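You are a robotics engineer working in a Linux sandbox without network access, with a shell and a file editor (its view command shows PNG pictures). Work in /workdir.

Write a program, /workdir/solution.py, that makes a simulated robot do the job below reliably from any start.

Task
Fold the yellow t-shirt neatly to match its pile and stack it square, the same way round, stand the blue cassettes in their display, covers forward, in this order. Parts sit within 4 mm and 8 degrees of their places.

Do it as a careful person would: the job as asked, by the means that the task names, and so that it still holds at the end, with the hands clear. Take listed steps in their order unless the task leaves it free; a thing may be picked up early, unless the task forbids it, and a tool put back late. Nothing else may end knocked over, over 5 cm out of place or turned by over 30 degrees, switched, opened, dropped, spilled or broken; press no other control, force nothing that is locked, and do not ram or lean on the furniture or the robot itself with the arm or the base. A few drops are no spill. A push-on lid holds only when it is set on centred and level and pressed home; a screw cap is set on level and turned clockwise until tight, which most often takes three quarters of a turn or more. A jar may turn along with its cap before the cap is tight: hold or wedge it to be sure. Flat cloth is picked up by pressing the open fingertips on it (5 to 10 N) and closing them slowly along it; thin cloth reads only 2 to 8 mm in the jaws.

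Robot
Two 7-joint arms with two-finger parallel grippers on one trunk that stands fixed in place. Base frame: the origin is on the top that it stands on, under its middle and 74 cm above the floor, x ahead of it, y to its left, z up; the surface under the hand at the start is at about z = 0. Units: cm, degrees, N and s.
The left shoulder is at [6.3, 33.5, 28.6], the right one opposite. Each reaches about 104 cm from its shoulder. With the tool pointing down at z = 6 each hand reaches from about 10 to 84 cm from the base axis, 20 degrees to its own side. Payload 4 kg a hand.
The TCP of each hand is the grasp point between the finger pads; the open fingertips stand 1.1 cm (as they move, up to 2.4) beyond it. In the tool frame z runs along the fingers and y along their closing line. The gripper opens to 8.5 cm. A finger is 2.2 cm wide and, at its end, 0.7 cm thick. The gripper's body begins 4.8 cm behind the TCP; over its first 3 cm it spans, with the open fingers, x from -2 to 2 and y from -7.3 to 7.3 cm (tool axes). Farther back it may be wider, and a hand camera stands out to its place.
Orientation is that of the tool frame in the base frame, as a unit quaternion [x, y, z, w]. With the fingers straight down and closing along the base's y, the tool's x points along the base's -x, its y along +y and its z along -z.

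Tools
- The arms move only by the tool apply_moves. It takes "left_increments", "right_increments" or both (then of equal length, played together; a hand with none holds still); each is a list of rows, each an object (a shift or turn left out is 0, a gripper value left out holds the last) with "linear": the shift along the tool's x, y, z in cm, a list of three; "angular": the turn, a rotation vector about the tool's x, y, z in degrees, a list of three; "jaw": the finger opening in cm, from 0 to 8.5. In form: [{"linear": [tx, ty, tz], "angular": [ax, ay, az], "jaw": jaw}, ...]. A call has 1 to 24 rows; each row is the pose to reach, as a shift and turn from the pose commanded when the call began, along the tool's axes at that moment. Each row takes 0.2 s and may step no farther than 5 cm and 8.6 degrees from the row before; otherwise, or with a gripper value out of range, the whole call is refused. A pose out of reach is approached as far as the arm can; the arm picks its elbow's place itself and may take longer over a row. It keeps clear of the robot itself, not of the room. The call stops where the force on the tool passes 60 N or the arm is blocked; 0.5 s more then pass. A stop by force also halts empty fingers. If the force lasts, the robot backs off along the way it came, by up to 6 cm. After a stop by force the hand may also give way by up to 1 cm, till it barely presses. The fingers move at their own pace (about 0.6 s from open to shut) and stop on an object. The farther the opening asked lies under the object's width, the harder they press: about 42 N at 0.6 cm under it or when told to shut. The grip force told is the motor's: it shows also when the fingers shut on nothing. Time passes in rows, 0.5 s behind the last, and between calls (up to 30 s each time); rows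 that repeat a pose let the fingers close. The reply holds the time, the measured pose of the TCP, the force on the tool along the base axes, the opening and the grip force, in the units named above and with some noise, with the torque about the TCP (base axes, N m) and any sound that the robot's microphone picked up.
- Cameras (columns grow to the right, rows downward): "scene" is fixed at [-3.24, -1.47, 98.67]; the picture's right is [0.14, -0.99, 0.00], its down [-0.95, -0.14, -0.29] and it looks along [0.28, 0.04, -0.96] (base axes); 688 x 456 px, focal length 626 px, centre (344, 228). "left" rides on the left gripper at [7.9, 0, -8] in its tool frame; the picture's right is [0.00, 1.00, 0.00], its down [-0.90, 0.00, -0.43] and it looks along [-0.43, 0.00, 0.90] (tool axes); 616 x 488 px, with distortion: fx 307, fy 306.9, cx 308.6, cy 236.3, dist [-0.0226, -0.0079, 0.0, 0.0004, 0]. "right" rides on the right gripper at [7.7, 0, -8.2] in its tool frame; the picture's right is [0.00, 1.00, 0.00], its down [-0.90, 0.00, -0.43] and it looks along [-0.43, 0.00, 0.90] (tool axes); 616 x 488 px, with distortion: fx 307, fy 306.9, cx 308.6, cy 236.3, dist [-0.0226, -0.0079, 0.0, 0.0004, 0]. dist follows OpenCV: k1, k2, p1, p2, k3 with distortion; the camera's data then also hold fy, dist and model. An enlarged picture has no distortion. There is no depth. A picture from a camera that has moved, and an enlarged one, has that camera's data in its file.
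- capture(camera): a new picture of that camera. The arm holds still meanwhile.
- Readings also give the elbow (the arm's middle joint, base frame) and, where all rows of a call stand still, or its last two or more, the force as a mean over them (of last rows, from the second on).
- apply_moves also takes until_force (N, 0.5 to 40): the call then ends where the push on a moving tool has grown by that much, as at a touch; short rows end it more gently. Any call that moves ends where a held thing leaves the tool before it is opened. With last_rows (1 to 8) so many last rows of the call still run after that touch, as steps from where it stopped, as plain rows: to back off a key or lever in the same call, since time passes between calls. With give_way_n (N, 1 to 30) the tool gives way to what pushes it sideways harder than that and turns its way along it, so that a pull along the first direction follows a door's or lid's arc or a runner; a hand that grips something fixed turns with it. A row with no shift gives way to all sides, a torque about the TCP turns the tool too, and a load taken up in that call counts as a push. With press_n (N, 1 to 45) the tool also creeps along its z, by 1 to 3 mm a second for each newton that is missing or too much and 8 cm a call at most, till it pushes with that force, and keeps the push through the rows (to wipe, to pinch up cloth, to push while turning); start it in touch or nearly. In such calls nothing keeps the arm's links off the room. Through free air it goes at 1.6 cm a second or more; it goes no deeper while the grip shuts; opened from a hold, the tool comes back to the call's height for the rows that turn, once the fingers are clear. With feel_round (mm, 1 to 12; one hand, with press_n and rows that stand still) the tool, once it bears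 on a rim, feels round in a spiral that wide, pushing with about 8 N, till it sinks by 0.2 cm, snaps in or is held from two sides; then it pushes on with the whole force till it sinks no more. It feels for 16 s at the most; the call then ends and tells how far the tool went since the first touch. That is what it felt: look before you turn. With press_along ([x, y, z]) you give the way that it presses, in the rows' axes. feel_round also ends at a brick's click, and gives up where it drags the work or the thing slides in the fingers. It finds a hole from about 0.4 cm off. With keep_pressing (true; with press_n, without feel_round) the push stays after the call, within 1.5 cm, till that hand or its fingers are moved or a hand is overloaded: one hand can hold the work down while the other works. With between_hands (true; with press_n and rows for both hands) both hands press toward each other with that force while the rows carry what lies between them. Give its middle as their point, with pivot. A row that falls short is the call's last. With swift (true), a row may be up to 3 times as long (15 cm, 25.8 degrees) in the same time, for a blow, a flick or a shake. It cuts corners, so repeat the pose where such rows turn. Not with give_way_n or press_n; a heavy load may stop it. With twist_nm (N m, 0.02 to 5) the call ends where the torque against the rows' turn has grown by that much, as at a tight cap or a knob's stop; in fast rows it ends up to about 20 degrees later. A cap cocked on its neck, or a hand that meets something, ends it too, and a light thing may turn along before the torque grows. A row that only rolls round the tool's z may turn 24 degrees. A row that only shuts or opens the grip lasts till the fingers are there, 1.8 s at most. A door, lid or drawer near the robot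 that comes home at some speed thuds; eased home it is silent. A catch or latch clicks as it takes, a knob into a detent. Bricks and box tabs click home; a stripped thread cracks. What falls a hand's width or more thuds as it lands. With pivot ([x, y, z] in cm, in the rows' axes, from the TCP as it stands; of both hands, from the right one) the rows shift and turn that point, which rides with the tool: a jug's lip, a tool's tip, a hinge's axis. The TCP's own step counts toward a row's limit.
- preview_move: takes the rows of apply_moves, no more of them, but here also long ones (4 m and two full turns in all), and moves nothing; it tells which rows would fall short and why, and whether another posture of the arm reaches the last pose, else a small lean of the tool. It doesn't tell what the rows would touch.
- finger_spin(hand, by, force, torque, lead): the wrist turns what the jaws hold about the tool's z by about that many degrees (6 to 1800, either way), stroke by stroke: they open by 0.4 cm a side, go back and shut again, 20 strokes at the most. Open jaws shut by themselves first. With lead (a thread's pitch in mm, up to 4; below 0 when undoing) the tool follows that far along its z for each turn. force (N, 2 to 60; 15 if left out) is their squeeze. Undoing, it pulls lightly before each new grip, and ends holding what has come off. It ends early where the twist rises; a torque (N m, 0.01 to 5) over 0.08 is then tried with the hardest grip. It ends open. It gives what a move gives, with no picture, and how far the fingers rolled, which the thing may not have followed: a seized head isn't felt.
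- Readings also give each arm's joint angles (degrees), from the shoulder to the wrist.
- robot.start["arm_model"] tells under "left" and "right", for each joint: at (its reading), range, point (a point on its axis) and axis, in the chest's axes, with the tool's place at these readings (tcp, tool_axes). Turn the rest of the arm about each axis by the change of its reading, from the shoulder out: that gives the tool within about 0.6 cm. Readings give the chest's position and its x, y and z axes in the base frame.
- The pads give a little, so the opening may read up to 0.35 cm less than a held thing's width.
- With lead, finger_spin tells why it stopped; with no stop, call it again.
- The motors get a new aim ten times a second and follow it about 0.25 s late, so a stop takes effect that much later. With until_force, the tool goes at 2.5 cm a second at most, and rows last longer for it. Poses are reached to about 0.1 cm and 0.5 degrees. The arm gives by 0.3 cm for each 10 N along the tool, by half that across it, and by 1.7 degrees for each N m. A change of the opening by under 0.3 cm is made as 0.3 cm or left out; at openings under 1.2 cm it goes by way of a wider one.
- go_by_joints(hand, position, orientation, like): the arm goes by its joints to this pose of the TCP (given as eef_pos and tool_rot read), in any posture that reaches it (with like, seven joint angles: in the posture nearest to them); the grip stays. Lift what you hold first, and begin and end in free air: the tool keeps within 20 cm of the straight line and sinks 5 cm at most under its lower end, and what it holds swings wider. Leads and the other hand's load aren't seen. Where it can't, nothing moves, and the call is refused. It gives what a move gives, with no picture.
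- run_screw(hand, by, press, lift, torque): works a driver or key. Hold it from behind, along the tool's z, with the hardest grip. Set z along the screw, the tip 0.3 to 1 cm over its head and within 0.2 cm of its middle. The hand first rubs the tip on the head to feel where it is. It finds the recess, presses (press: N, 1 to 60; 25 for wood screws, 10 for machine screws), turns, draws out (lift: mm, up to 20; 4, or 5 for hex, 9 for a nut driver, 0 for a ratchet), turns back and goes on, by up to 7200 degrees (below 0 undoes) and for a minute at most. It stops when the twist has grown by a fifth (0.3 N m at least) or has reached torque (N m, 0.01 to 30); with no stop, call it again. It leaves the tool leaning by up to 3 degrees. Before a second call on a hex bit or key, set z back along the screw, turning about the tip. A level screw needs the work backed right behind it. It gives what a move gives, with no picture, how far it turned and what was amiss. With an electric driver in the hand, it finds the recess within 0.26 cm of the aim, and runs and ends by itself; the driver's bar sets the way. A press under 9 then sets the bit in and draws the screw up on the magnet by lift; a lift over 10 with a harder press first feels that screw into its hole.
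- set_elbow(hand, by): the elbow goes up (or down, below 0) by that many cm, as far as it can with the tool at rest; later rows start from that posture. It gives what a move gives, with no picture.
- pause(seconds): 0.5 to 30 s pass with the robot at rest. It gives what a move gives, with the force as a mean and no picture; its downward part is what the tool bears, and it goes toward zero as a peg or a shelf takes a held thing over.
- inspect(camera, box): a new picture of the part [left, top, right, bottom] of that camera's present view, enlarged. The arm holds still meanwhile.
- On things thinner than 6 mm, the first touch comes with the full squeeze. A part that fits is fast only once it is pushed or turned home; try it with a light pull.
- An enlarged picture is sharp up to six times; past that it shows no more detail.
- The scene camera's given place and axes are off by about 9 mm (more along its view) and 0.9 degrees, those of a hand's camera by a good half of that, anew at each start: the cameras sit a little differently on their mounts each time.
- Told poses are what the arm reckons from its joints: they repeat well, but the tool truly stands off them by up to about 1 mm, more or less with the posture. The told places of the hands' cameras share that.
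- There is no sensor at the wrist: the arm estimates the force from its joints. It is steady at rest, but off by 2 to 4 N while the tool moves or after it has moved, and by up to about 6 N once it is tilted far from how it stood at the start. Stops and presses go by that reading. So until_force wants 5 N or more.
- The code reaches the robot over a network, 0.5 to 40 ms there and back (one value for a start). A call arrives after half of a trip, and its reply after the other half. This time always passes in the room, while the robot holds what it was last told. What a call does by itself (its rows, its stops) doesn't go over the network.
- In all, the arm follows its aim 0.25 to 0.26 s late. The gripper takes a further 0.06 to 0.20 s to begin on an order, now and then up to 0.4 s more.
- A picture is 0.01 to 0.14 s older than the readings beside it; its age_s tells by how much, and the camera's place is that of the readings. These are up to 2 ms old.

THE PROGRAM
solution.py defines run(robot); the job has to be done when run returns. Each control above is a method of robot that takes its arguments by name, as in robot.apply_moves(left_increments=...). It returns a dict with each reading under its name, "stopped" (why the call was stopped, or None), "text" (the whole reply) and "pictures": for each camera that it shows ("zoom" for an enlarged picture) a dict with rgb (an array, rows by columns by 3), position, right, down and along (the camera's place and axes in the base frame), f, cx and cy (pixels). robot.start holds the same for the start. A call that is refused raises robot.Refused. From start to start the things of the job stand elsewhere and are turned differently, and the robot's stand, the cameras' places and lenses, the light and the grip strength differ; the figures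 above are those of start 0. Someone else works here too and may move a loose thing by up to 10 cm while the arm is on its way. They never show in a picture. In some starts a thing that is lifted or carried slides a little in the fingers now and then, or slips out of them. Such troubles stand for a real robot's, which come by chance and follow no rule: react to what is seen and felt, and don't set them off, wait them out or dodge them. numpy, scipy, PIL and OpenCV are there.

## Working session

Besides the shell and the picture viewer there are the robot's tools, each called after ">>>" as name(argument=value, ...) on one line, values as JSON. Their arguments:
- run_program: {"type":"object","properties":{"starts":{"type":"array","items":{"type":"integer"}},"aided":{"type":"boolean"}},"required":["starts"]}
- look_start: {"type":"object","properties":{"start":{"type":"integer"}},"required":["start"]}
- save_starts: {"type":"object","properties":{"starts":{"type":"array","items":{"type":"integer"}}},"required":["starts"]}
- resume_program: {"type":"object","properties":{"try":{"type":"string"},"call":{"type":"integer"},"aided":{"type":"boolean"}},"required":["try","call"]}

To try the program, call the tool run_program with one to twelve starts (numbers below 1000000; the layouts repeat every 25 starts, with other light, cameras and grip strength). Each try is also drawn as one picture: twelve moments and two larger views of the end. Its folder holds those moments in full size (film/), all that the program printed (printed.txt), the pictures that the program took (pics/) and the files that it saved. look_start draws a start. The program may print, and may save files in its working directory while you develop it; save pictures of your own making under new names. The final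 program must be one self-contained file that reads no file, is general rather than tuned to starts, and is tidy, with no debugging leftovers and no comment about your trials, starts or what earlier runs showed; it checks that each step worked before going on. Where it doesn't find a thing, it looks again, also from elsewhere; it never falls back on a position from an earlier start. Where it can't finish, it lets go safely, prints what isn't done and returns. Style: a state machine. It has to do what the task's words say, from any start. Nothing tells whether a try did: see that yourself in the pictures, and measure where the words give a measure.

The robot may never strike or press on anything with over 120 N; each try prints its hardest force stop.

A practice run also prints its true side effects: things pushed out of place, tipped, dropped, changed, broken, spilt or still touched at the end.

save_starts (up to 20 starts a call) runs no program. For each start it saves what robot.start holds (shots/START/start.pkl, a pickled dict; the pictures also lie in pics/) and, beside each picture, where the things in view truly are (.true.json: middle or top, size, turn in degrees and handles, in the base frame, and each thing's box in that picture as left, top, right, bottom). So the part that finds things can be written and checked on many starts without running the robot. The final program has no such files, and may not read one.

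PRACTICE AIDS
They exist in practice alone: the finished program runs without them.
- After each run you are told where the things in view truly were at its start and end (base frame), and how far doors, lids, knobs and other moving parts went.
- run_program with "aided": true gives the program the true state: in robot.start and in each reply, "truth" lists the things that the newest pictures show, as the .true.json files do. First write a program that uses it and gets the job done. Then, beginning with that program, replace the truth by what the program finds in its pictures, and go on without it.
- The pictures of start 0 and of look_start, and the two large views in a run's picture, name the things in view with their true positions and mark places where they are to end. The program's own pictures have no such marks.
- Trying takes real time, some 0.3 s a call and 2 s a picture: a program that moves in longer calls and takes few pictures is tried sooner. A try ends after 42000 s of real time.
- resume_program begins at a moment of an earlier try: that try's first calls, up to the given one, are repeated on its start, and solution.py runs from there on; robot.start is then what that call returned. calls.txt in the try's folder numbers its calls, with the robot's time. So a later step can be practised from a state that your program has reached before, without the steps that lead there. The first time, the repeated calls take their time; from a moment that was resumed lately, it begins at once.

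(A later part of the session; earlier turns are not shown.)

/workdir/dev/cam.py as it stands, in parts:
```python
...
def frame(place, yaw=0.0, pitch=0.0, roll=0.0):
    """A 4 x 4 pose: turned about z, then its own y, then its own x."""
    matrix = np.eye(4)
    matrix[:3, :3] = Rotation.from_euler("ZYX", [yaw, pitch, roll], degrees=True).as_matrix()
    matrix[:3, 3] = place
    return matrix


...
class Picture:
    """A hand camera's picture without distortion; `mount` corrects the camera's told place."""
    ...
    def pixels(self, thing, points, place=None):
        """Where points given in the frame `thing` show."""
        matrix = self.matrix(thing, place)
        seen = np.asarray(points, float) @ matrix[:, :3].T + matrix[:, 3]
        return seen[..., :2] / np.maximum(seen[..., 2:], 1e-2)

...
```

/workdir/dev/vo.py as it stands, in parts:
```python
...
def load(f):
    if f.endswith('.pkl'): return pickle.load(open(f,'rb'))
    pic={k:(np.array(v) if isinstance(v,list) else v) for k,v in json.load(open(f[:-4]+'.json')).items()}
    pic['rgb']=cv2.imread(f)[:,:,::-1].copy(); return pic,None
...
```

```bash
cd /workdir/dev; cat core.py; cat dbg.py; cat prim.py
```

```text
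import itertools
import math

import cv2
import numpy as np
from scipy.optimize import least_squares
from scipy.spatial.transform import Rotation

HANDS = ("left", "right")
SHOULDER = {"left": np.array([6.0, 33.0, 28.6]), "right": np.array([6.0, -33.0, 28.6])}
UPPER_ARM, FOREARM, WRIST_TO_TIP = 42.1, 31.4, 33.4
TIP = 2.4                       # shut fingertips beyond the TCP
TOOL_DOWN = np.diag([1.0, -1.0, -1.0])


def unit(angle):
    return np.array([math.cos(math.radians(angle)), math.sin(math.radians(angle))])


def heading(v):
    return math.degrees(math.atan2(v[1], v[0]))


def nearest_turn(angle, to, period=360):
    return to + (angle - to + period / 2) % period - period / 2


def norm(v):
    return float(np.linalg.norm(v))


def pose(xy, z, cam, lean=(0, 0)):
    """A hand pose: the place of the shut fingertips, the heading of the camera's side of the
    hand, and the way in which the fingers lean from straight down (degrees, along x and y)."""
    return np.array([xy[0], xy[1], z, cam, lean[0], lean[1]], float)


def tool_frames(poses):
    """The TCP positions and tool axes of an array of hand poses."""
    poses = np.atleast_2d(poses)
    zero = np.zeros(len(poses))
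    lean = Rotation.from_rotvec(np.column_stack([poses[:, 5], -poses[:, 4], zero]), degrees=True)
    spin = Rotation.from_rotvec(np.column_stack([zero, zero, poses[:, 3]]), degrees=True)
    axes = (lean * spin).as_matrix() @ TOOL_DOWN
    return poses[:, :3] - TIP * axes[:, :, 2], axes


def azimuth(hand, xy):
    return heading(np.asarray(xy[:2]) - SHOULDER[hand][:2])


def in_reach(hand, tips, leans):
    """Whether the elbow and the wrist stay well inside their ranges, with the elbow up."""
    angle = np.radians(np.linalg.norm(leans, axis=-1, keepdims=True))
    along = np.concatenate([np.radians(leans) * np.sinc(angle / np.pi), -np.cos(angle)], axis=-1)
    wrist = tips - WRIST_TO_TIP * along - SHOULDER[hand]
    span = np.linalg.norm(wrist, axis=-1)
    flat = np.linalg.norm(wrist[..., :2], axis=-1)
    bend = np.arccos(np.clip((span ** 2 + FOREARM ** 2 - UPPER_ARM ** 2) / (2 * span * FOREARM), -1, 1))
    slope = np.arctan2(wrist[..., 2], flat) - bend
    forearm = np.concatenate([wrist[..., :2] * (np.cos(slope) / flat)[..., None], np.sin(slope)[..., None]], axis=-1)
    return (span > 26.3) & (span < 71.5) & (flat > 16) & ((forearm * along).sum(-1) > math.cos(math.radians(108)))


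def leaned(hand, poses, way=None):
    """The poses, leaned as little as the arm needs: toward or from its base, or along `way`."""
    poses = np.array(np.atleast_2d(poses))
    if way is None:
        way = poses[:, :2] - SHOULDER[hand][:2]
        way = way / np.linalg.norm(way, axis=1, keepdims=True)
    amounts = np.array(sorted(range(-60, 61), key=abs), float)
    leans = poses[:, None, 4:] + amounts[None, :, None] * np.atleast_2d(way)[:, None, :]
    first = in_reach(hand, poses[:, None, :3], leans).argmax(axis=1)
    poses[:, 4:] = leans[np.arange(len(poses)), first]
    return poses


class Arms:
    """Moves the two hands along paths of poses given in the base frame."""

    def __init__(self, robot):
        self.robot = robot
        self.reading = dict(robot.start)
        self.at = {}
        for hand in HANDS:
            self.at[hand] = pose((0, 0), 0, azimuth(hand, self.reading[hand + "_eef_pos"]))
            self.at[hand] = self.measured(hand)

    def frame(self, hand):
        return (np.array(self.reading[hand + "_eef_pos"], float),
                Rotation.from_quat(self.reading[hand + "_tool_rot"]).as_matrix())

    def measured(self, hand):
        tcp, axes = self.frame(hand)
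        along = axes[:, 2]
        lean = along[:2] / max(norm(along[:2]), 1e-9) * math.degrees(math.acos(min(1.0, -along[2])))
        upright = Rotation.from_rotvec([-lean[1], lean[0], 0], degrees=True).as_matrix() @ axes
        tip = tcp + TIP * along
        return pose(tip, tip[2], nearest_turn(heading(upright[:, 0]), self.at[hand][3]), lean)

    def width(self, hand):
        return self.reading[hand + "_grip_width"]

    def play(self, rows, **options):
        """Plays rows of (pose, jaw) for one hand or both. False if the move ended early."""
        count = max(len(r) for r in rows.values())
        rows = {h: r + [(r[-1][0], None)] * (count - len(r)) for h, r in rows.items()}
        first = 0
        while first < count:
            last = first + 1
            while last < min(count, first + 24) and all(abs(r[last][0][3] - self.at[h][3]) < 150 for h, r in rows.items()):
                last += 1
            increments = {}
            for hand, r in rows.items():
                tcps, axes = tool_frames([self.at[hand]] + [p for p, _ in r[first:last]])
                shifts = (tcps[1:] - tcps[0]) @ axes[0]
                turns = Rotation.from_matrix(axes[0].T @ axes[1:]).as_rotvec(degrees=True)
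                increments[hand + "_increments"] = [
                    dict(linear=s.tolist(), angular=t.tolist(), **({} if jaw is None else {"jaw": float(jaw)}))
                    for s, t, (_, jaw) in zip(shifts, turns, r[first:last])]
            self.reading.update(self.robot.apply_moves(**increments, **options))
            early = bool(self.reading["stopped"])
            for hand, r in rows.items():
                self.at[hand] = r[last - 1][0].copy()
                now = self.measured(hand)
                off, turned = norm(now[:3] - self.at[hand][:3]), norm(now[3:] - self.at[hand][3:])
                if early or "press_n" in options or off > 0.35 or turned > 2:
                    self.at[hand] = now
                early = early or ("press_n" not in options and (off > 1.5 or turned > 6))
            if early:
                return False
            first = last
        return True

    def rows(self, paths, step=4.7, start=None):
        """Cuts the straight legs through the waypoints into rows that the hands play together."""
        legs = max(len(p) for p in paths.values())
        steps = np.broadcast_to(step, legs)
        share = np.linspace(0, 1, 13)[1:, None]
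        dense, cost = {}, 0
        for hand, path in paths.items():
            points = [(start or self.at)[hand]] + list(path) + [path[-1]] * (legs - len(path))
            line = np.vstack([a + (b - a) * share for a, b in zip(points, points[1:])])
            dense[hand] = np.vstack([points[0], leaned(hand, line)])
            tcps, _ = tool_frames(dense[hand])
            shift = np.linalg.norm(np.diff(tcps, axis=0), axis=1) / np.repeat(steps, len(share))
            turn = np.linalg.norm(np.diff(dense[hand][:, 3:], axis=0), axis=1) / 8.0
            cost = np.maximum(cost, np.maximum(shift, turn))
        total = np.concatenate([[0], np.cumsum(cost + 1e-6)])
        marks = np.linspace(0, total[-1], max(1, math.ceil(total[-1])) + 1)[1:]
        return {hand: [(np.array([np.interp(m, total, column) for column in line.T]), None) for m in marks]
                for hand, line in dense.items()}

    def go(self, paths, step=4.7, jaw=None, **options):
        rows = self.rows(paths, step)
        return self.play({h: [(p, jaw) for p, _ in r] for h, r in rows.items()}, **options)

    def repost(self, hand, goal):
        """Goes to the pose by the joints, ending with the elbow up."""
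        goal = leaned(hand, goal)[0]
        tcp, axes = tool_frames(goal)
        turn = azimuth(hand, goal)
        side = -1 if hand == "left" else 1
        self.reading.update(self.robot.go_by_joints(
            hand=hand, position=tcp[0].tolist(), orientation=Rotation.from_matrix(axes[0]).as_quat().tolist(),
            like=[side * turn, 20, 0, 100, 0, 60, side * (goal[3] - turn)]))
        self.at[hand] = goal
        self.at[hand] = self.measured(hand)

    def picture(self, camera):
        reply = self.robot.capture(camera=camera)
        self.reading.update(reply)
        return dict(reply["pictures"][camera])


import pickle, time
T0 = time.time()
def show(arms, tag):
    L = arms.reading
    print(tag, 't', L['t'], 'real %.0f' % (time.time() - T0), *[f"{h[0]} {np.round(arms.measured(h),1).tolist()} w{L[h+'_grip_width']}" for h in HANDS], L['stopped'] and L['stopped'][:70] or '',
          *[l[:160] for l in L['text'].split('\n') if l and not l.startswith(('left_', 'right_', 'chest', 't:', 'left joints allow', 'right joints allow', 'taken', 'stopped'))], sep=' | ')
def truth(arms):
    for t in arms.reading.get('truth') or []:
        if 'kids' in t['name']: return t
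def keep(arms, cam, name):
    pic = arms.picture(cam)
    pickle.dump((pic, arms.reading.get('truth')), open(name + '.pkl', 'wb'))
    t = truth(arms)
    if t and name[1] == "_": print('   TRUE', name, t['own_corners'], t['neck'], t['lies_open'], t['top_z'], t.get('corners'))
    return pic


def up(p, dz):
    q = p.copy(); q[2] += dz
    return q


def back(p, d):
    q = p.copy(); q[:3] -= d * tool_frames(p)[1][0][:, 2]
    return q


def ways(*ws):
    return {h: [w[h] for w in ws] for h in ws[0]}


def pinch(arms, goals, opening=4.0, over=8, via=None):
    goals = {h: leaned(h, g, unit(g[3]))[0] for h, g in goals.items()}
    paths = {h: (via or {}).get(h, []) + [up(g, over), up(g, 0.5)] for h, g in goals.items()}
    n = max(map(len, paths.values()))
    ok = arms.go(paths, step=[4.7] * (n - 1) + [3.5], jaw=opening); show(arms, 'low')
    if not ok: raise RuntimeError('short')
    arms.play({h: [(arms.at[h], j) for j in (None, None, None, opening * .72, opening * .45, opening * .2, 0)] for h in goals}, press_n=7); show(arms, 'pinched')
    if min(arms.width(h) for h in goals) < 0.05: raise RuntimeError('empty')


def lay(arms, paths, step, opening=2.5, rise=7):
    rows = arms.rows(paths, step)
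    ends = {h: r[-1][0] for h, r in rows.items()}
    away = arms.rows({h: [back(p, rise)] for h, p in ends.items()}, 3.5, ends)
    ok = arms.play({h: rows[h] + [(ends[h], None), (ends[h], opening)] + away[h] for h in rows}); show(arms, 'laid')
    if not ok: raise RuntimeError('short')


def pair(c, line, half, z, cams, lean=(0, 0), inward=(0, 0)):
    u = unit(line); c = np.array(c, float); lean = np.array(lean, float)
    return {'left': pose(c + half * u, z, line + cams[0], lean - inward[0] * u), 'right': pose(c - half * u, z, line + cams[1], lean + inward[1] * u)}


def look(arms, name, right=(24, -16)):
    arms.go({'left': [up(arms.at['left'], 8), pose((33, 16), 42, 0, (5, 0))], 'right': [up(arms.at['right'], 10), pose(right, 24, 60)]}, jaw=4)
    return keep(arms, 'left', name)
```

```bash
cd /workdir/dev; cat cam.py; cat t6.py; cat e6.py
```

```text
# ---------------------------------------------------------------- pictures

CAMERA_AHEAD, CAMERA_ABOVE = 7.9, 10.4      # the left hand's camera, from the shut fingertips
FINGER_ROW = 0.03                           # the fingers fill the picture below this slope


def frame(place, yaw=0.0, pitch=0.0, roll=0.0):
    """A 4 x 4 pose: turned about z, then its own y, then its own x."""
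    matrix = np.eye(4)
    matrix[:3, :3] = Rotation.from_euler("ZYX", [yaw, pitch, roll], degrees=True).as_matrix()
    matrix[:3, 3] = place
    return matrix


def shifted(change):
    """The 4 x 4 pose of a shift and a rotation vector."""
    matrix = np.eye(4)
    matrix[:3, :3] = Rotation.from_rotvec(change[3:], degrees=True).as_matrix()
    matrix[:3, 3] = change[:3]
    return matrix


class Picture:
    """A hand camera's picture without distortion; `mount` corrects the camera's told place."""

    def __init__(self, data, mount=np.eye(4)):
        self.lens = np.array([[data["f"], 0, data["cx"]], [0, data.get("fy", data["f"]), data["cy"]], [0, 0, 1.0]])
        self.rgb = cv2.undistort(np.ascontiguousarray(data["rgb"]), self.lens, np.array(data.get("dist", [0] * 5), float))
        self.shade = np.log(cv2.cvtColor(self.rgb, cv2.COLOR_RGB2GRAY).astype(np.float32) + 20)
        self.clear = np.zeros(self.shade.shape, np.uint8)
        self.clear[8:int(data["cy"] + FINGER_ROW * data["f"]), 12:-12] = 1
        self.told = np.eye(4)
        self.told[:3] = np.column_stack([data["right"], data["down"], data["along"], data["position"]])
        self.place = self.told @ mount

    def matrix(self, thing, place=None):
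        return self.lens @ (np.linalg.inv(self.place if place is None else place) @ thing)[:3]

    def pixels(self, thing, points, place=None):
        """Where points given in the frame `thing` show."""
        matrix = self.matrix(thing, place)
        seen = np.asarray(points, float) @ matrix[:, :3].T + matrix[:, 3]
        return seen[..., :2] / np.maximum(seen[..., 2:], 1e-2)

    def view(self, image, plane, half, cell):
        """The image laid on the x-y plane of a frame: rows go along x, columns along y."""
        rows, columns = 2 * np.round(np.divide(half, cell)).astype(int) + 1
        cells = np.array([[0, cell, -cell * (rows // 2)], [cell, 0, -cell * (columns // 2)], [0, 0, 0], [0, 0, 1]])
        return cv2.warpPerspective(image, self.matrix(plane) @ cells, (int(columns), int(rows)),
                                   flags=cv2.INTER_LINEAR | cv2.WARP_INVERSE_MAP)


def search(picture, lines, middle, half, yaws, cell=0.15):
    """Looks for a level pattern of edges. A line is (x, y, z, half its length, axis along which the
    picture gets brighter across it, sign of that). Returns the best score and yaw at each cell."""
    reach = math.hypot(*half) + max(math.hypot(x, y) + length for x, y, _, length, _, _ in lines)
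    size = 2 * np.round(np.divide(half, cell)).astype(int) + 1
    best, turn = np.zeros(size, np.float32), np.zeros(size, np.float32)
    shade = cv2.GaussianBlur(picture.shade, (0, 0), 0.7)
    for yaw in yaws:
        slopes, score = {}, 0
        for z in {line[2] for line in lines}:
            plane = frame([*middle, z], yaw)
            view, clear = (picture.view(image, plane, (reach, reach), cell) for image in (shade, picture.clear))
            along = [cv2.Sobel(view, -1, axis, 1 - axis) * clear for axis in (0, 1)]
            strength = np.sqrt(along[0] ** 2 + along[1] ** 2 + 0.3)
            slopes[z] = [slope / strength for slope in along]
        for x, y, z, length, axis, sign in lines:
            count = 2 * int(length / cell) + 1
            mean = cv2.blur(slopes[z][axis], (1, count) if axis else (count, 1))
            score = score + np.roll(np.clip(sign * mean, -0.2, 1), (-round(x / cell), -round(y / cell)), (0, 1))
        spin = cv2.getRotationMatrix2D((len(score) // 2, len(score) // 2), yaw, 1)
        spin[:, 2] += size[::-1] // 2 - len(score) // 2
        score = cv2.warpAffine(score / len(lines), spin, (int(size[1]), int(size[0])))
        turn[score > best] = yaw
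        best = np.maximum(best, score)
    found = []
    while len(found) < 8:
        cell_at = np.unravel_index(best.argmax(), best.shape)
        found.append((float(best[cell_at]), middle + (np.array(cell_at) - size // 2) * cell, float(turn[cell_at])))
        cv2.circle(best, (int(cell_at[1]), int(cell_at[0])), int(1.5 / cell), 0, -1)
    return found


def rectangle(x, y, z, half_x, half_y, sign):
    """The lines of a level rectangle that is brighter (1) or darker (-1) than what lies round it."""
    return ([(x + side * half_x, y, z, half_y * 0.85, 0, -side * sign) for side in (-1, 1)]
            + [(x, y + side * half_y, z, half_x * 0.85, 1, -side * sign) for side in (-1, 1)])


def edge_samples(lines):
    """Points along the lines, with each line's direction and the way across it to the brighter side."""
    samples = []
    for x, y, z, length, axis, sign in lines:
        along, across = np.eye(3)[1 - axis], sign * np.eye(3)[axis]
        samples += [([x, y, z] + s * along, along, across) for s in np.linspace(-length, length, 5 + int(2 * length))]
    return np.array(samples)


def edges_near(picture, thing, samples, reach):
    """For each sample, the picture's edge within `reach` pixels: its place, its normal, whether it is there."""
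    points, along, across = samples.transpose(1, 0, 2)
    at = picture.pixels(thing, points)
    normal = (picture.pixels(thing, points + 0.1 * along) - at)[:, ::-1] * [1, -1]
    normal *= np.sign((normal * (picture.pixels(thing, points + 0.1 * across) - at)).sum(1, keepdims=True))
    normal /= np.linalg.norm(normal, axis=1, keepdims=True) + 1e-9
    steps = np.arange(-reach - 1, reach + 1.1, 0.5)
    grid = at[:, None] + steps[:, None] * normal[:, None]
    profile = np.mean([cv2.remap(picture.shade, (grid + side * normal[:, None, ::-1] * [1, -1]).astype(np.float32), None,
                                 cv2.INTER_LINEAR) for side in (-1, 0, 1)], axis=0)
    slope = profile[:, 3:] - profile[:, :-3]
    peak = slope[:, 1:-1].argmax(axis=1) + 1
    before, top, after = (slope[np.arange(len(at)), peak + k] for k in (-1, 0, 1))
    there = (top > 0.06) & (top >= before) & (top >= after)
    offset = steps[peak] + 0.75 + 0.25 * (before - after) / np.minimum(before - 2 * top + after, -1e-6)
    clear = cv2.remap(picture.clear, at[None].astype(np.float32), None, cv2.INTER_NEAREST)[0] > 0
    return at + offset[:, None] * normal, normal, there & clear, clear


def fit_edges(pictures, samples, things, slack, mount_slack=np.zeros(6), reaches=(4, 3, 2, 2)):
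    """Moves a thing, within about `slack` along and about its own axes, till its edges lie on the pictures'.
    `things` holds a first guess for each picture. Returns its pose, the camera's mount, the share of edges met."""
    slack = np.concatenate([slack, mount_slack])
    free = np.flatnonzero(slack)
    mount = np.linalg.inv(pictures[0].told) @ pictures[0].place
    first, values = things[0], np.zeros(len(free))

    def solution(values):
        change = np.zeros(12)
        change[free] = values * slack[free]
        return first @ shifted(change[:6]), mount @ shifted(change[6:])

    def misses(values):
        thing, mounted = solution(values)
        return np.concatenate([((p.pixels(thing, samples[there, 0], p.told @ mounted) - at[there]) * normal[there]).sum(1)
                               for p, (at, normal, there, _) in zip(pictures, edges)] + [0.3 * values])

    for reach in reaches:
        edges = [edges_near(p, thing, samples, reach) for p, thing in zip(pictures, things)]
        values = least_squares(misses, values, loss="soft_l1" if reach == reaches[0] else "cauchy", f_scale=0.5).x
        things = [p.place @ np.linalg.inv(p.told @ solution(values)[1]) @ solution(values)[0] for p in pictures]
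    met = (abs(misses(values)[:-len(free)]) < 0.8).sum() / max(1, sum(clear.sum() for *_, clear in edges))
    return (*solution(values), met)
import pickle,time
exec(open('/workdir/dev/core.py').read()+open('/workdir/dev/cam.py').read())
np.set_printoptions(precision=2,suppress=True,linewidth=150)
L=lambda s,n:pickle.load(open(f'/workdir/runs/011_start{s}/{n}.pkl','rb'))
M=pickle.load(open('/workdir/dev/mounts.pkl','rb'))
def stand_lines(hx=1.0,hy=5.6,ks=range(4)):
    lines=[]
    for k in ks:
        x,z=6.3-4.2*k,3.1+1.6*k
        lines+=rectangle(x,0,z,hx,hy,-1)
    return lines
if __name__=='__main__':
  MM={}
  for s in range(12):
    names=['cal0','cal1','cal2','cal3','stand']
    P=[Picture(L(s,n)[0]) for n in names]
    for p in P: p.clear[8:400,12:-12]=1
    st=[t for t in L(s,'stand')[1] if 'stand' in t['name']][0]
    t=time.time(); G=[]
    for p in P:
        f=search(p,stand_lines(),np.array([24.,-19]),(8,8),range(-20,21,3)); G.append(frame([*f[0][1],0],f[0][2]))
    t1=time.time()-t; S=edge_samples(stand_lines())
    G=[fit_edges([p],S,[g],[1,1,1,1,1,2])[0] for p,g in zip(P,G)]
    G0=G[0].copy(); lev=frame([*G0[:2,3],0],heading(G0[:2,0]))
    # joint
    th,m,met=fit_edges(P[:1]+P,S,[lev]+G,[2,2,0,0,0,3],[1,1,1,1,1,1])
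    mv=np.r_[m[:3,3],Rotation.from_matrix(m[:3,:3]).as_rotvec(degrees=True)]; MM[s]=m
    print(s,'%.2f %.2f'%(f[0][0],f[1][0]),th[:2,3]-st['centre'][:2],'%.2f'%(heading(th[:2,0])-st['yaw']+90),mv,mv-M[s],'%.2f'%met,'%.1f %.1f'%(t1,time.time()-t))
  pickle.dump(MM,open('/workdir/dev/mounts2.pkl','wb'))


def things(arms, word):
    return [t for t in arms.reading.get('truth') or [] if word in t['name']]


def over(xy, z, cam, tilt=25):
    """camera at height z, looking at the table point xy, tool leaned by tilt toward the camera's side"""
    p = pose((0, 0), 0, cam, tilt * unit(cam)); tcp, axes = tool_frames(p)
    eye = tcp[0] + axes[0] @ [7.9, 0, -8]
    p[:3] = np.array([xy[0], xy[1], z]) - eye
    return p


def run(robot):
    arms = Arms(robot)
    arms.repost('right', pose((40, -52), 28, -30)); arms.repost('left', pose((30, 10), 32, -30)); show(arms, 'posted')
    for k, (xy, z, cam, tilt) in enumerate([((32, -12), 38, 0, 15), ((30, -17), 30, -60, 25), ((30, -14), 33, -130, 22), ((26, -10), 30, -190, 8)]):
        arms.go({'left': [over(xy, z, cam, tilt)]}, jaw=8.5); show(arms, 'view')
        keep(arms, 'left', 'cal%d' % k)
    stand = things(arms, 'stand')[0]; sc = np.array(stand['centre'][:2]); f = unit(stand['yaw'] - 90)
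    arms.go({'left': [over(sc, 26, stand['yaw'] - 180)]}); keep(arms, 'left', 'stand')
    z = robot.inspect(camera='left', box=[188, 110, 428, 330]); pickle.dump((dict(z['pictures']['zoom']), None), open('standzoom.pkl', 'wb'))
    for k in range(4):
        arms.go({'left': [up(arms.at['left'], 3), over((38, -14), 32, 0, 12)]}, jaw=3.4); keep(arms, 'left', 'pick%d' % k)
        free = [c for c in things(arms, 'album') if abs((np.array(c['centre'][:2]) - sc) @ f) > 9 or norm(np.array(c['centre'][:2]) - sc) > 10]
        c = max(free, key=lambda c: c['centre'][1]); cam = nearest_turn(c['yaw'] - 180, 0); top = c['foot_top_z'][1]
        print('cassette', c['centre'], c['yaw'], c['tilt'])
        g = pose(c['centre'], top - 2.8, cam)
        arms.go({'left': [up(g, 6)]}); keep(arms, 'left', 'above%d' % k); show(arms, 'above')
        c2 = min(things(arms, 'album'), key=lambda d: norm(np.array(d['centre']) - c['centre']))
        if norm(np.array(c2['centre']) - c['centre']) > 0.15: print('MOVED', c2); continue
        arms.go({'left': [g]}, step=2.5)
        arms.play({'left': [(arms.at['left'], 1.2)] * 2}); show(arms, 'grip'); keep(arms, 'left', 'grip%d' % k)
        stand = things(arms, 'stand')[0] if things(arms, 'stand') else stand; sc = np.array(stand['centre'][:2]); f = unit(stand['yaw'] - 90)
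        rim = 2.9 + 1.667 * k; p = pose(sc + f * (6.3 - 4.2 * k), rim + 4.2, stand['yaw'] - 180)
        high = max(rim + 4.2 + 2, 7.9 + 4.2 + 1.5) if k == 0 else 7.9 + 4.2 + 1.7 * k + 1.5
        arms.go({'left': [up(g, 2), pose(g[:2] + [0, 5], 14, cam), pose(p[:2] + [3, 6], high, p[3]), pose(p[:2], high, p[3]), up(p, 0.8)]}, step=4); show(arms, 'over'); keep(arms, 'left', 'over%d' % k)
        print('   held', [(d['centre'], d['yaw'], d['tilt']) for d in things(arms, 'album') if norm(np.array(d['centre'][:2]) - p[:2]) < 2])
        arms.go({'left': [up(p, -3)]}, step=0.4, until_force=6); show(arms, 'down')
        arms.play({'left': [(arms.at['left'], 2.8)] * 2}); arms.go({'left': [up(arms.at['left'], 6)]})
    arms.go({'left': [over(sc, 30, stand['yaw'] - 180)]}, jaw=8.5); keep(arms, 'left', 'done')
```

```bash
cd /workdir/dev; cat mm.py; cat vo.py; cat see0.py; cat e5.py; sed -n 1,60p e4.py; ls ../runs/011_start0 ../runs/011_start0/pics | head -70
```

```text
import sys, cv2, numpy as np
# mm.py out cols scale files...
out, cols, sc = sys.argv[1], int(sys.argv[2]), float(sys.argv[3])
ims=[]
for f in sys.argv[4:]:
    im=cv2.imread(f)
    im=cv2.resize(im,None,fx=sc,fy=sc,interpolation=cv2.INTER_AREA if sc<1 else cv2.INTER_CUBIC)
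    cv2.putText(im,f.split('/')[-1][:-4],(4,14),0,0.45,(0,0,255),1)
    ims.append(im)
H=max(i.shape[0] for i in ims); W=max(i.shape[1] for i in ims)
rows=-(-len(ims)//cols)
M=np.zeros((rows*H,cols*W,3),np.uint8)
for k,im in enumerate(ims): M[k//cols*H:k//cols*H+im.shape[0],k%cols*W:k%cols*W+im.shape[1]]=im
cv2.imwrite(out,M)
import sys; sys.path.insert(0,'/workdir/dev')
from lib1 import *
import json
def load(f):
    if f.endswith('.pkl'): return pickle.load(open(f,'rb'))
    pic={k:(np.array(v) if isinstance(v,list) else v) for k,v in json.load(open(f[:-4]+'.json')).items()}
    pic['rgb']=cv2.imread(f)[:,:,::-1].copy(); return pic,None
def view(f,x0=0,x1=56,y0=-16,y1=70,z=0.4,res=0.1):
    pic,tr=load(f)
    o=ortho(pic,x0,x1,y0,y1,z,res)[:,:,::-1].copy()
    for x in range(int(math.ceil(x0/10))*10,int(x1),10):
        for y in range(int(math.ceil(y0/10))*10,int(y1),10):
            cv2.drawMarker(o,(int((y-y0)/res),int((x-x0)/res)),(255,255,255),0,6)
        cv2.putText(o,str(x),(0,int((x-x0)/res)+4),0,0.4,(255,255,255))
    for y in range(int(math.ceil(y0/10))*10,int(y1),10): cv2.putText(o,str(y),(int((y-y0)/res)-8,10),0,0.4,(255,255,255))
    for t in tr or []:
        if 'kids' in t['name']:
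            for n,q in zip(['h0','h1','s0','s1','neck'],t['own_corners']+[t['neck']]):
                c=(int((q[1]-y0)/res),int((q[0]-x0)/res)); cv2.circle(o,c,3,(255,0,0),-1); cv2.putText(o,n,c,0,0.4,(255,0,0),1)
    cv2.putText(o,'/'.join(f.split('/')[1:]),(4,o.shape[0]-5),0,0.45,(0,0,255))
    return o
def grid(ims,cols):
    H=max(i.shape[0] for i in ims); W=max(i.shape[1] for i in ims); rows=-(-len(ims)//cols)
    M=np.zeros((rows*H,cols*W,3),np.uint8)
    for k,im in enumerate(ims): M[k//cols*H:k//cols*H+im.shape[0],k%cols*W:k%cols*W+im.shape[1]]=im
    return M
if __name__=='__main__':
    cols=int(sys.argv[1]); box=[float(v) for v in sys.argv[2].split(',')]
    cv2.imwrite('/workdir/dev/v.png',grid([view(f,*box) for f in sys.argv[3:]],cols))


RES = 0.15                      # cm per cell of a map of the table
MAP_X, MAP_Y = np.arange(-6, 62, RES), np.arange(-16, 48, RES)


def project(picture, points):
    d = np.asarray(points, np.float32) - picture["position"].astype(np.float32)
    depth = np.maximum(d @ picture["along"].astype(np.float32), 1e-3)
    x, y = d @ picture["right"].astype(np.float32) / depth, d @ picture["down"].astype(np.float32) / depth
    if "dist" in picture:
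        k1, k2, p1, p2, k3 = [float(k) for k in picture["dist"]]
        r2 = np.minimum(x * x + y * y, 3.0)
        gain = 1 + r2 * (k1 + r2 * (k2 + r2 * k3))
        x, y = x * gain + 2 * p1 * x * y + p2 * (r2 + 2 * x * x), y * gain + p1 * (r2 + 2 * y * y) + 2 * p2 * x * y
    return picture["cx"] + picture["f"] * x, picture["cy"] + picture.get("fy", picture["f"]) * y


def top_view(picture, z=0.3):
    x, y = np.meshgrid(MAP_X, MAP_Y, indexing="ij")
    u, v = project(picture, np.stack([x, y, np.full_like(x, z)], -1))
    return cv2.remap(picture["rgb"], u, v, cv2.INTER_LINEAR)


def yellow(rgb):
    r, g, b = cv2.split(cv2.GaussianBlur(rgb, (0, 0), 1).astype(np.float32))
    return ((r - b) / (r + g + b + 20) > 0.2) & (r > 0.92 * g) & (g - b > 0.12 * (r + g + b))


def cloth_mask(view):
    mask = cv2.morphologyEx(yellow(view).astype(np.uint8), cv2.MORPH_CLOSE, np.ones((3, 3), np.uint8))
    outline = max(cv2.findContours(mask, cv2.RETR_EXTERNAL, cv2.CHAIN_APPROX_NONE)[0], key=cv2.contourArea)
    mask = cv2.drawContours(np.zeros_like(mask), [outline], 0, 1, -1)
    return mask, np.column_stack([MAP_X[outline[:, 0, 1]], MAP_Y[outline[:, 0, 0]]])


def corners(outline, reach=2.2):
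    """Convex corners of an outline: (place, heading of the outward bisector, angle)."""
    n = int(reach / RES)
    a, b = np.roll(outline, n, 0) - outline, np.roll(outline, -n, 0) - outline
    sign = np.sign(np.sum(outline[:, 0] * np.roll(outline[:, 1], -1) - outline[:, 1] * np.roll(outline[:, 0], -1)))
    angle = np.degrees(np.arctan2(sign * (b[:, 0] * a[:, 1] - b[:, 1] * a[:, 0]), (a * b).sum(1))) % 360
    lowest = np.min([np.roll(angle, k) for k in range(-n, n + 1)], axis=0)
    return [(outline[i], heading(-a[i] / norm(a[i]) - b[i] / norm(b[i])), angle[i])
            for i in np.flatnonzero((angle <= lowest) & (angle < 140))]


def run(robot):
    arms = Arms(robot)
    t = truth(arms); pts = [np.array(p[:2]) for p in t['own_corners']]
    o = (pts[0] + pts[1]) / 2; ax = np.array(t['neck'][:2]) - o; L = norm(ax); ax /= L; sd = np.array([-ax[1], ax[0]]); th = heading(ax)
    a, b = 1.6, min(L - 2, (48 - (o - 9.5 * sd)[0]) / ax[0]); half = (b - a) / 2
    c = o + ax * (a + b) / 2 - 9.5 * sd; line = th + 180; cams = (-180, 0)
    g = pair(c, line, half, 0, cams)
    pinch(arms, g, via={'left': [up(g['left'], 20)], 'right': [pose((40, -8), 22, 100)]})
    P = lambda c, line, z, lean=(0, 0), h=half: pair(c, line, h, z, cams, lean)
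    arms.go(ways(P(c + 7 * sd, line, 14), P(c + 14 * sd + [3, 0], line - 5, 30), P((48, 17), 125, 31), P((57, 16), 90, 29), P((57, 16), 90, 19))); show(arms, 'hung'); keep(arms, 'scene', 'i_hung')
    lay(arms, ways(P((46, 16), 90, 16), P((36, 16), 90, 11), P((27, 16), 90, 4, (-20, 0)), P((23, 16), 90, 0.8, (-28, 0), half - 0.3)), 3.6)
    look(arms, 'j_fold1')
    x2 = 23 + 17.8
    g = P((x2, 16), 90, 0)
    pinch(arms, g, via={'left': [up(g['left'], 20)], 'right': [up(g['right'], 16)]})
    lay(arms, ways(P((x2 - 4, 16), 90, 7), P((x2 - 11, 16), 90, 13), P((x2 - 9, 16), 90, 12), P((x2 - 3, 16), 90, 5, (20, 0)), P((x2 + 0.5, 16), 90, 1, (28, 0), half - 0.3)), 3.0)
    look(arms, 'k_fold2')
    # cross fold
    top = 16 - half - (L + 1.5 - b); c = np.array([(23 + x2) / 2, top + 23.5]); half = 7.3; cams = (-180, -180)
    P = lambda c, line, z, lean=(0, 0), inward=(0, 15): pair(c, line, half, z, cams, lean, inward)
    g = P(c, 180, 0)
    pinch(arms, g, via={'left': [up(g['left'], 20)], 'right': [pose((42, 0), 18, 10)]})
    pc, yaw = PILE; f = unit(yaw - 90); near = pc - 11.45 * f; far = pc + 11.45 * f
    arms.go(ways(P(c, 180, 14), P(c + [0, 6], 175, 30), P((28, 42), 130, 31, (-5, 0)), P(near, yaw, 30, (-15, 0), (0, 22)))); show(arms, 'over'); keep(arms, 'scene', 'l_over')
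    lay(arms, ways(P(near + 2 * f, yaw, 26, (-10, 0), (0, 22)), P(near + 12 * f, yaw, 17, 5 * f, (0, 22)), P(far - 4 * f, yaw, 9.5, 20 * f, (0, 22)), P(far - 1.5 * f, yaw, 6.8, 30 * f, (0, 22))), 3.0)
    arms.go({'left': [up(arms.at['left'], 8), pose((30, 50), 32, 0, (10, 0))], 'right': [up(arms.at['right'], 10), pose((40, 10), 24, 0)]}, jaw=4)
    keep(arms, 'left', 'm_pile'); keep(arms, 'scene', 'm_pile_scene')

PILE = (np.array([28.2, 56.2]), 88)


def up(p, dz):
    q = p.copy(); q[2] += dz
    return q


def back(p, d):
    q = p.copy(); q[:3] -= d * tool_frames(p)[1][0][:, 2]
    return q


def pinch(arms, goals, opening=4.0, over=8, via=None):
    goals = {h: leaned(h, g, unit(g[3]))[0] for h, g in goals.items()}
    paths = {h: (via or {}).get(h, []) + [up(g, over), up(g, 0.5)] for h, g in goals.items()}
    n = max(map(len, paths.values()))
    ok = arms.go(paths, step=[4.7] * (n - 1) + [3.5], jaw=opening); show(arms, 'low')
    if not ok: raise RuntimeError('short')
    arms.play({h: [(arms.at[h], j) for j in (None, None, None, opening * .72, opening * .45, opening * .2, 0)] for h in goals}, press_n=7); show(arms, 'pinched')
    if min(arms.width(h) for h in goals) < 0.05: raise RuntimeError('empty')


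def lay(arms, paths, step, opening=2.5, rise=7):
    rows = arms.rows(paths, step)
    ends = {h: r[-1][0] for h, r in rows.items()}
    away = arms.rows({h: [back(p, rise)] for h, p in ends.items()}, 3.5, ends)
    arms.play({h: rows[h] + [(ends[h], None), (ends[h], opening)] + away[h] for h in rows}); show(arms, 'laid')


def run(robot):
    arms = Arms(robot)
    var = VARIANTS.get(round(robot.start['left_eef_pos'][1], 1), 0); print('variant', var)
    arms.repost('left', pose((30, 27, 32), 32, -10)); arms.repost('right', pose((36, -10), 20, -60))
    found = corners(cloth_mask(top_view(keep(arms, 'left', 'a_heap')))[1])
    a, b = max(((p, q) for p in found for q in found if p[0][1] <= q[0][1]), key=lambda pq: norm(pq[0][0] - pq[1][0]) - 0.03 * (pq[0][2] + pq[1][2]))
    print('pair', a, b)
    pr = a[0] - 1.7 * unit(a[1])
    pinch(arms, {'right': pose(pr, 0, nearest_turn(a[1], -40))})
    g = arms.at['right']
    arms.go({'right': [pose(pr + 2 * unit(a[1]), 4, g[3]), pose((38, 0), 9, -50)]}, step=3.5); show(arms, 'pulled')
    found = corners(cloth_mask(top_view(keep(arms, 'left', 'b_pulled')))[1])
    b = max(found, key=lambda c: norm(c[0] - arms.at['right'][:2]) - 0.03 * c[2]); print('second', b)
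    pl = b[0] - 1.7 * unit(b[1])
    pinch(arms, {'left': pose(pl, 0, -22)}, over=11)
    u, v, c = unit(-15), unit(73), np.array([30., 5])
    two = lambda c, half, z: {'left': pose(c - half * u, z, -15), 'right': pose(c + half * u, z, -15)}
    ways = lambda *ws: {h: [w[h] for w in ws] for h in HANDS}
    arms.go(ways({'left': pose(pl + [1, -2], 12, -20), 'right': pose((42, 0), 14, -35)}, two(c, 22, 32))); show(arms, 'up')
    arms.go(ways(two(c, 28, 32)), step=0.5, until_force=5); show(arms, 'taut'); keep(arms, 'scene', 'c_taut')
    half = norm(arms.at['left'][:2] - arms.at['right'][:2]) / 2 - 0.7
    lay(arms, ways(two(c + 8 * v, half, 25), two(c + 18 * v, half - 1.5, 16), two(c + 26 * v, 19, 8), two(c + 30 * v, 16, 2.5)), 3.6)
    arms.go({'left': [up(arms.at['left'], 8), pose((29, 20), 38, -10)], 'right': [up(arms.at['right'], 8), pose((52, 0), 22, 60)]}, jaw=4); show(arms, 'look')
    keep(arms, 'left', 'd_first'); keep(arms, 'scene', 'd_first_scene')
    t = truth(arms); h0, h1 = [np.array(p[:2]) for p in t['own_corners'][:2]]
    near, far = (h0, h1) if h0[0] < h1[0] else (h1, h0)
    swap = near is h0; d = heading(far - near); print('swap', swap, near, far)
    if swap:
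        pinch(arms, {'left': pose(far, 0, d - 180), 'right': pose(near, 0, d)},
              via={'left': [pose((38, 26), 25, -90), pose(far + [0, 6], 16, d - 170)], 'right': [pose((32, -4), 18, 30), pose(near + [0, -6], 16, d)]})
    else:
../runs/011_start0:
above0.pkl
above1.pkl
above2.pkl
above3.pkl
cal0.pkl
cal1.pkl
cal2.pkl
cal3.pkl
calls.txt
done.pkl
film
film.png
grip0.pkl
grip1.pkl
grip2.pkl
grip3.pkl
over0.pkl
over1.pkl
over2.pkl
over3.pkl
pick0.pkl
pick1.pkl
pick2.pkl
pick3.pkl
pics
printed.txt
solution.py
stand.pkl
standzoom.pkl

../runs/011_start0/pics:
000_left.json
000_left.png
000_right.json
000_right.png
000_scene.json
000_scene.png
006_left.json
006_left.png
008_left.json
008_left.png
011_left.json
011_left.png
013_left.json
013_left.png
016_left.json
016_left.png
017_zoom.json
017_zoom.png
019_left.json
019_left.png
021_left.json
021_left.png
025_left.json
025_left.png
028_left.json
028_left.png
034_left.json
034_left.png
036_left.json
036_left.png
039_left.json
039_left.png
042_left.json
042_left.png
048_left.json
048_left.png
050_left.json
050_left.png
```

View /workdir/start0/pics/000_scene.png

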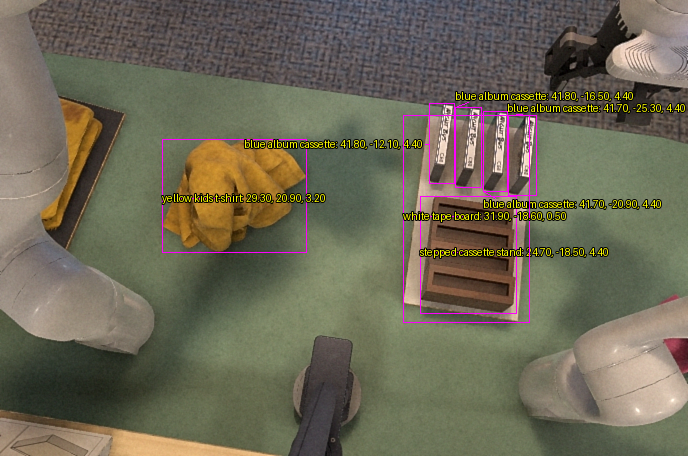

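```bash
cd /workdir/dev; cat > sheet.py <<'E'
import sys,pickle,cv2,numpy as np
# sheet.py cols scale pkl... -> dev/v.png
cols,sc=int(sys.argv[1]),float(sys.argv[2]); ims=[]
for f in sys.argv[3:]:
    im=pickle.load(open(f,'rb'))[0]['rgb'][:,:,::-1].copy() if f.endswith('pkl') else cv2.imread(f)
    im=cv2.resize(im,None,fx=sc,fy=sc,interpolation=cv2.INTER_AREA if sc<1 else cv2.INTER_CUBIC)
    cv2.putText(im,'/'.join(f.split('/')[-2:])[:-4],(4,14),0,0.45,(0,0,255),1); ims.append(im)
H=max(i.shape[0] for i in ims); W=max(i.shape[1] for i in ims); rows=-(-len(ims)//cols)
M=np.zeros((rows*H,cols*W,3),np.uint8)
for k,im in enumerate(ims): M[k//cols*H:k//cols*H+im.shape[0],k%cols*W:k%cols*W+im.shape[1]]=im
cv2.imwrite('/workdir/dev/v.png',M)
E
R=../runs/011_start0; python3 sheet.py 3 0.8 $R/{cal0,cal1,cal2,stand,pick1,above1,grip1,over1,done}.pkl
```

```text
(no output)
```

View /workdir/dev/v.png

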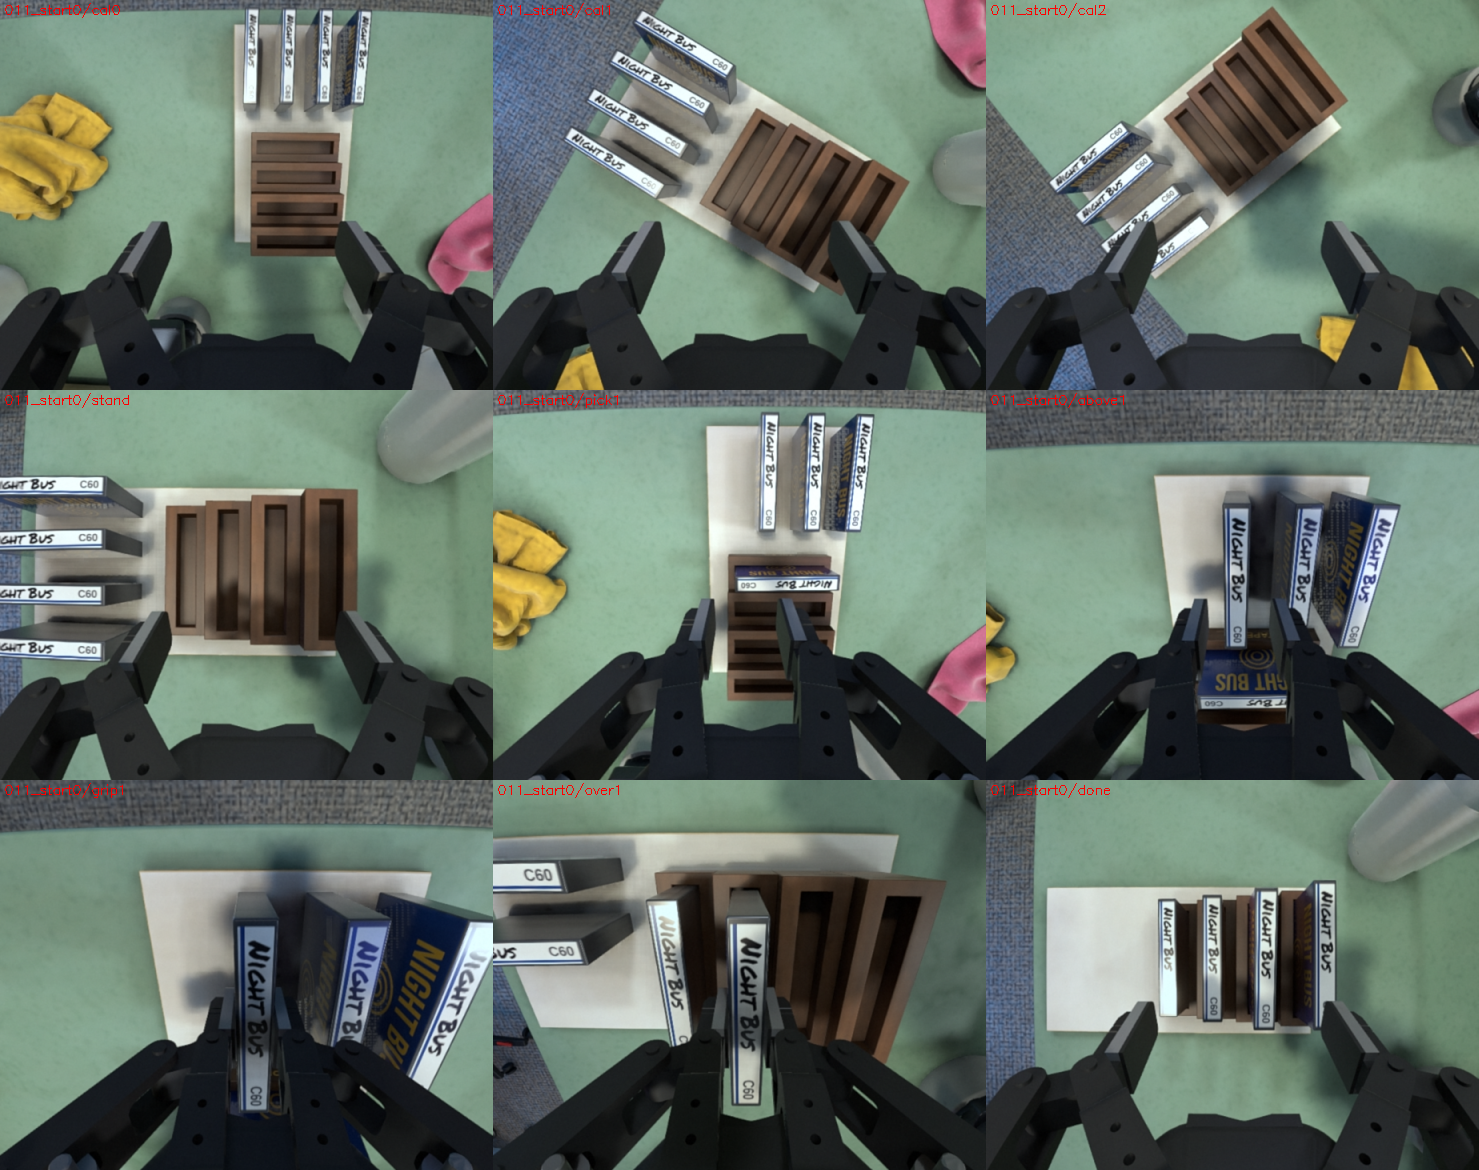

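```bash
cd /workdir/dev; cat > t7.py <<'E'
import pickle,time
exec(open('/workdir/dev/core.py').read()+open('/workdir/dev/cam.py').read())
np.set_printoptions(precision=2,suppress=True,linewidth=170)
L=lambda s,n:pickle.load(open(f'/workdir/runs/011_start{s}/{n}.pkl','rb'))
print(L(0,'cal0')[1])
# colours at known places
for s in range(12):
    pic,tr=L(s,'cal0'); p=Picture(pic); st=[t for t in tr if 'stand' in t['name']][0]
    F=frame([*st['centre'][:2],0],st['yaw']-90)
    lg=np.log(cv2.GaussianBlur(p.rgb,(0,0),1).astype(np.float32)+8)
    def col(pts):
        uv=p.pixels(F,pts).astype(int); uv=uv[(uv[:,0]>0)&(uv[:,0]<616)&(uv[:,1]>0)&(uv[:,1]<488)]; c=np.median(lg[uv[:,1],uv[:,0]],0); return np.array([c[0]-c[1],c[1]-c[2],c[1]])
    ys=np.linspace(-5,5,20)
    sh=[t for t in tr if 'kids' in t['name']]
    q=np.linalg.inv(F)@np.r_[sh[0]['centre'],1] if sh else np.zeros(4)
    print(s,'brown',col([[x,y,5] for x in ys for y in ys]),'table',col([[x,y+17,0] for x in ys+8 for y in ys]),'board',col([[x,y,.9] for x in (9,9.5,10) for y in ys]),'yellow',col([[q[0]+x,q[1]+y,4] for x in ys for y in ys]))
E
python3 t7.py
```

```text
[{'name': 'yellow kids t-shirt', 'centre': [29.3, 20.9, 3.2], 'corners': [[39.1, 16.5, 0.2], [22.2, 30.9, 0.4], [19.2, 26.0, 0.4], [34.1, 9.2, 0.8]], 'top_z': 11.1, 'own_corners': [[21.4, 20.5, 0.1], [28.6, 21.4, 0.1], [34.2, 11.1, 0.1], [23.8, 28.6, 0.1]], 'lies_open': 0.2, 'neck': [37.7, 18.7, 0.5]}, {'name': 'stepped cassette stand', 'centre': [24.7, -18.5, 4.4], 'size': [12.8, 16.8, 7.0], 'yaw': 90.0, 'tilt': 0, 'foot_top_z': [0.9, 7.9]}, {'name': 'blue album cassette', 'centre': [41.7, -25.3, 4.4], 'size': [10.9, 1.7, 7.0], 'yaw': 179.0, 'tilt': 0, 'foot_top_z': [0.9, 7.9]}, {'name': 'blue album cassette', 'centre': [41.7, -20.9, 4.4], 'size': [10.9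, 1.7, 7.0], 'yaw': -179.0, 'tilt': 0, 'foot_top_z': [0.9, 7.9]}, {'name': 'blue album cassette', 'centre': [41.8, -16.5, 4.4], 'size': [10.9, 1.7, 7.0], 'yaw': 180.0, 'tilt': 0, 'foot_top_z': [0.9, 7.9]}, {'name': 'blue album cassette', 'centre': [41.8, -12.1, 4.4], 'size': [10.9, 1.7, 7.0], 'yaw': 179.0, 'tilt': 0, 'foot_top_z': [0.9, 7.9]}, {'name': 'white tape board', 'centre': [31.9, -18.6, 0.5], 'size': [18.0, 33.0, 0.9], 'yaw': 90.0, 'tilt': 0, 'foot_top_z': [0.0, 0.9]}, {'name': 'pink polishing cloth', 'centre': [13.8, -53.6, 1.8], 'corners': [[23.6, -52.1, 0.1], [11.9, -42.1, 1.6], [4.9, -47.8, 0.1], [14.8, -64.8, 0.1]], 'top_z': 5.7, 'own_corners': [[14.8, -64.8, 0.1], [13.1, -55.4, 0.1], [4.9, -47.8, 0.1], [23.6, -52.1, 0.1]], 'lies_open': 0.32}]
0 brown [0.18 0.15 4.3 ] table [-0.2   0.14  5.2 ] board [0.   0.07 5.12] yellow [0.19 0.85 5.02]
1 brown [0.29 0.2  4.05] table [-0.09  0.18  4.93] board [0.1  0.1  4.93] yellow [0.29 0.71 4.54]
2 brown [0.33 0.18 4.08] table [-0.1   0.16  5.04] board [0.09 0.08 5.04] yellow [0.29 0.71 4.66]
3 brown [0.33 0.22 4.21] table [-0.08  0.2   5.1 ] board [0.12 0.11 5.12] yellow [0.3  0.8  4.84]
4 brown [0.24 0.12 4.32] table [-0.14  0.12  5.25] board [0.05 0.04 5.18] yellow [0.24 0.83 5.03]
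5 brown [0.35 0.27 4.2 ] table [-0.06  0.22  5.16] board [0.13 0.15 5.2 ] yellow [0.32 0.95 4.98]
6 brown [0.31 0.17 4.26] table [-0.1   0.15  5.17] board [0.1  0.08 5.11] yellow [0.27 0.82 5.01]
7 brown [0.28 0.23 4.2 ] table [-0.11  0.19  5.1 ] board [0.08 0.1  5.13] yellow [0.26 0.79 4.81]
8 brown [0.32 0.19 3.93] table [-0.09  0.17  5.08] board [0.1  0.09 5.07] yellow [0.28 0.9  4.91]
9 brown [0.31 0.17 3.91] table [-0.11  0.16  4.89] board [0.08 0.09 4.88] yellow [0.29 0.89 4.71]
10 brown [0.33 0.25 4.14] table [-0.08  0.23  5.1 ] board [0.18 0.2  4.82] yellow [0.28 0.81 4.82]
11 brown [0.31 0.14 3.83] table [-0.1   0.16  4.79] board [0.12 0.07 4.72] yellow [0.32 0.88 4.62]
```

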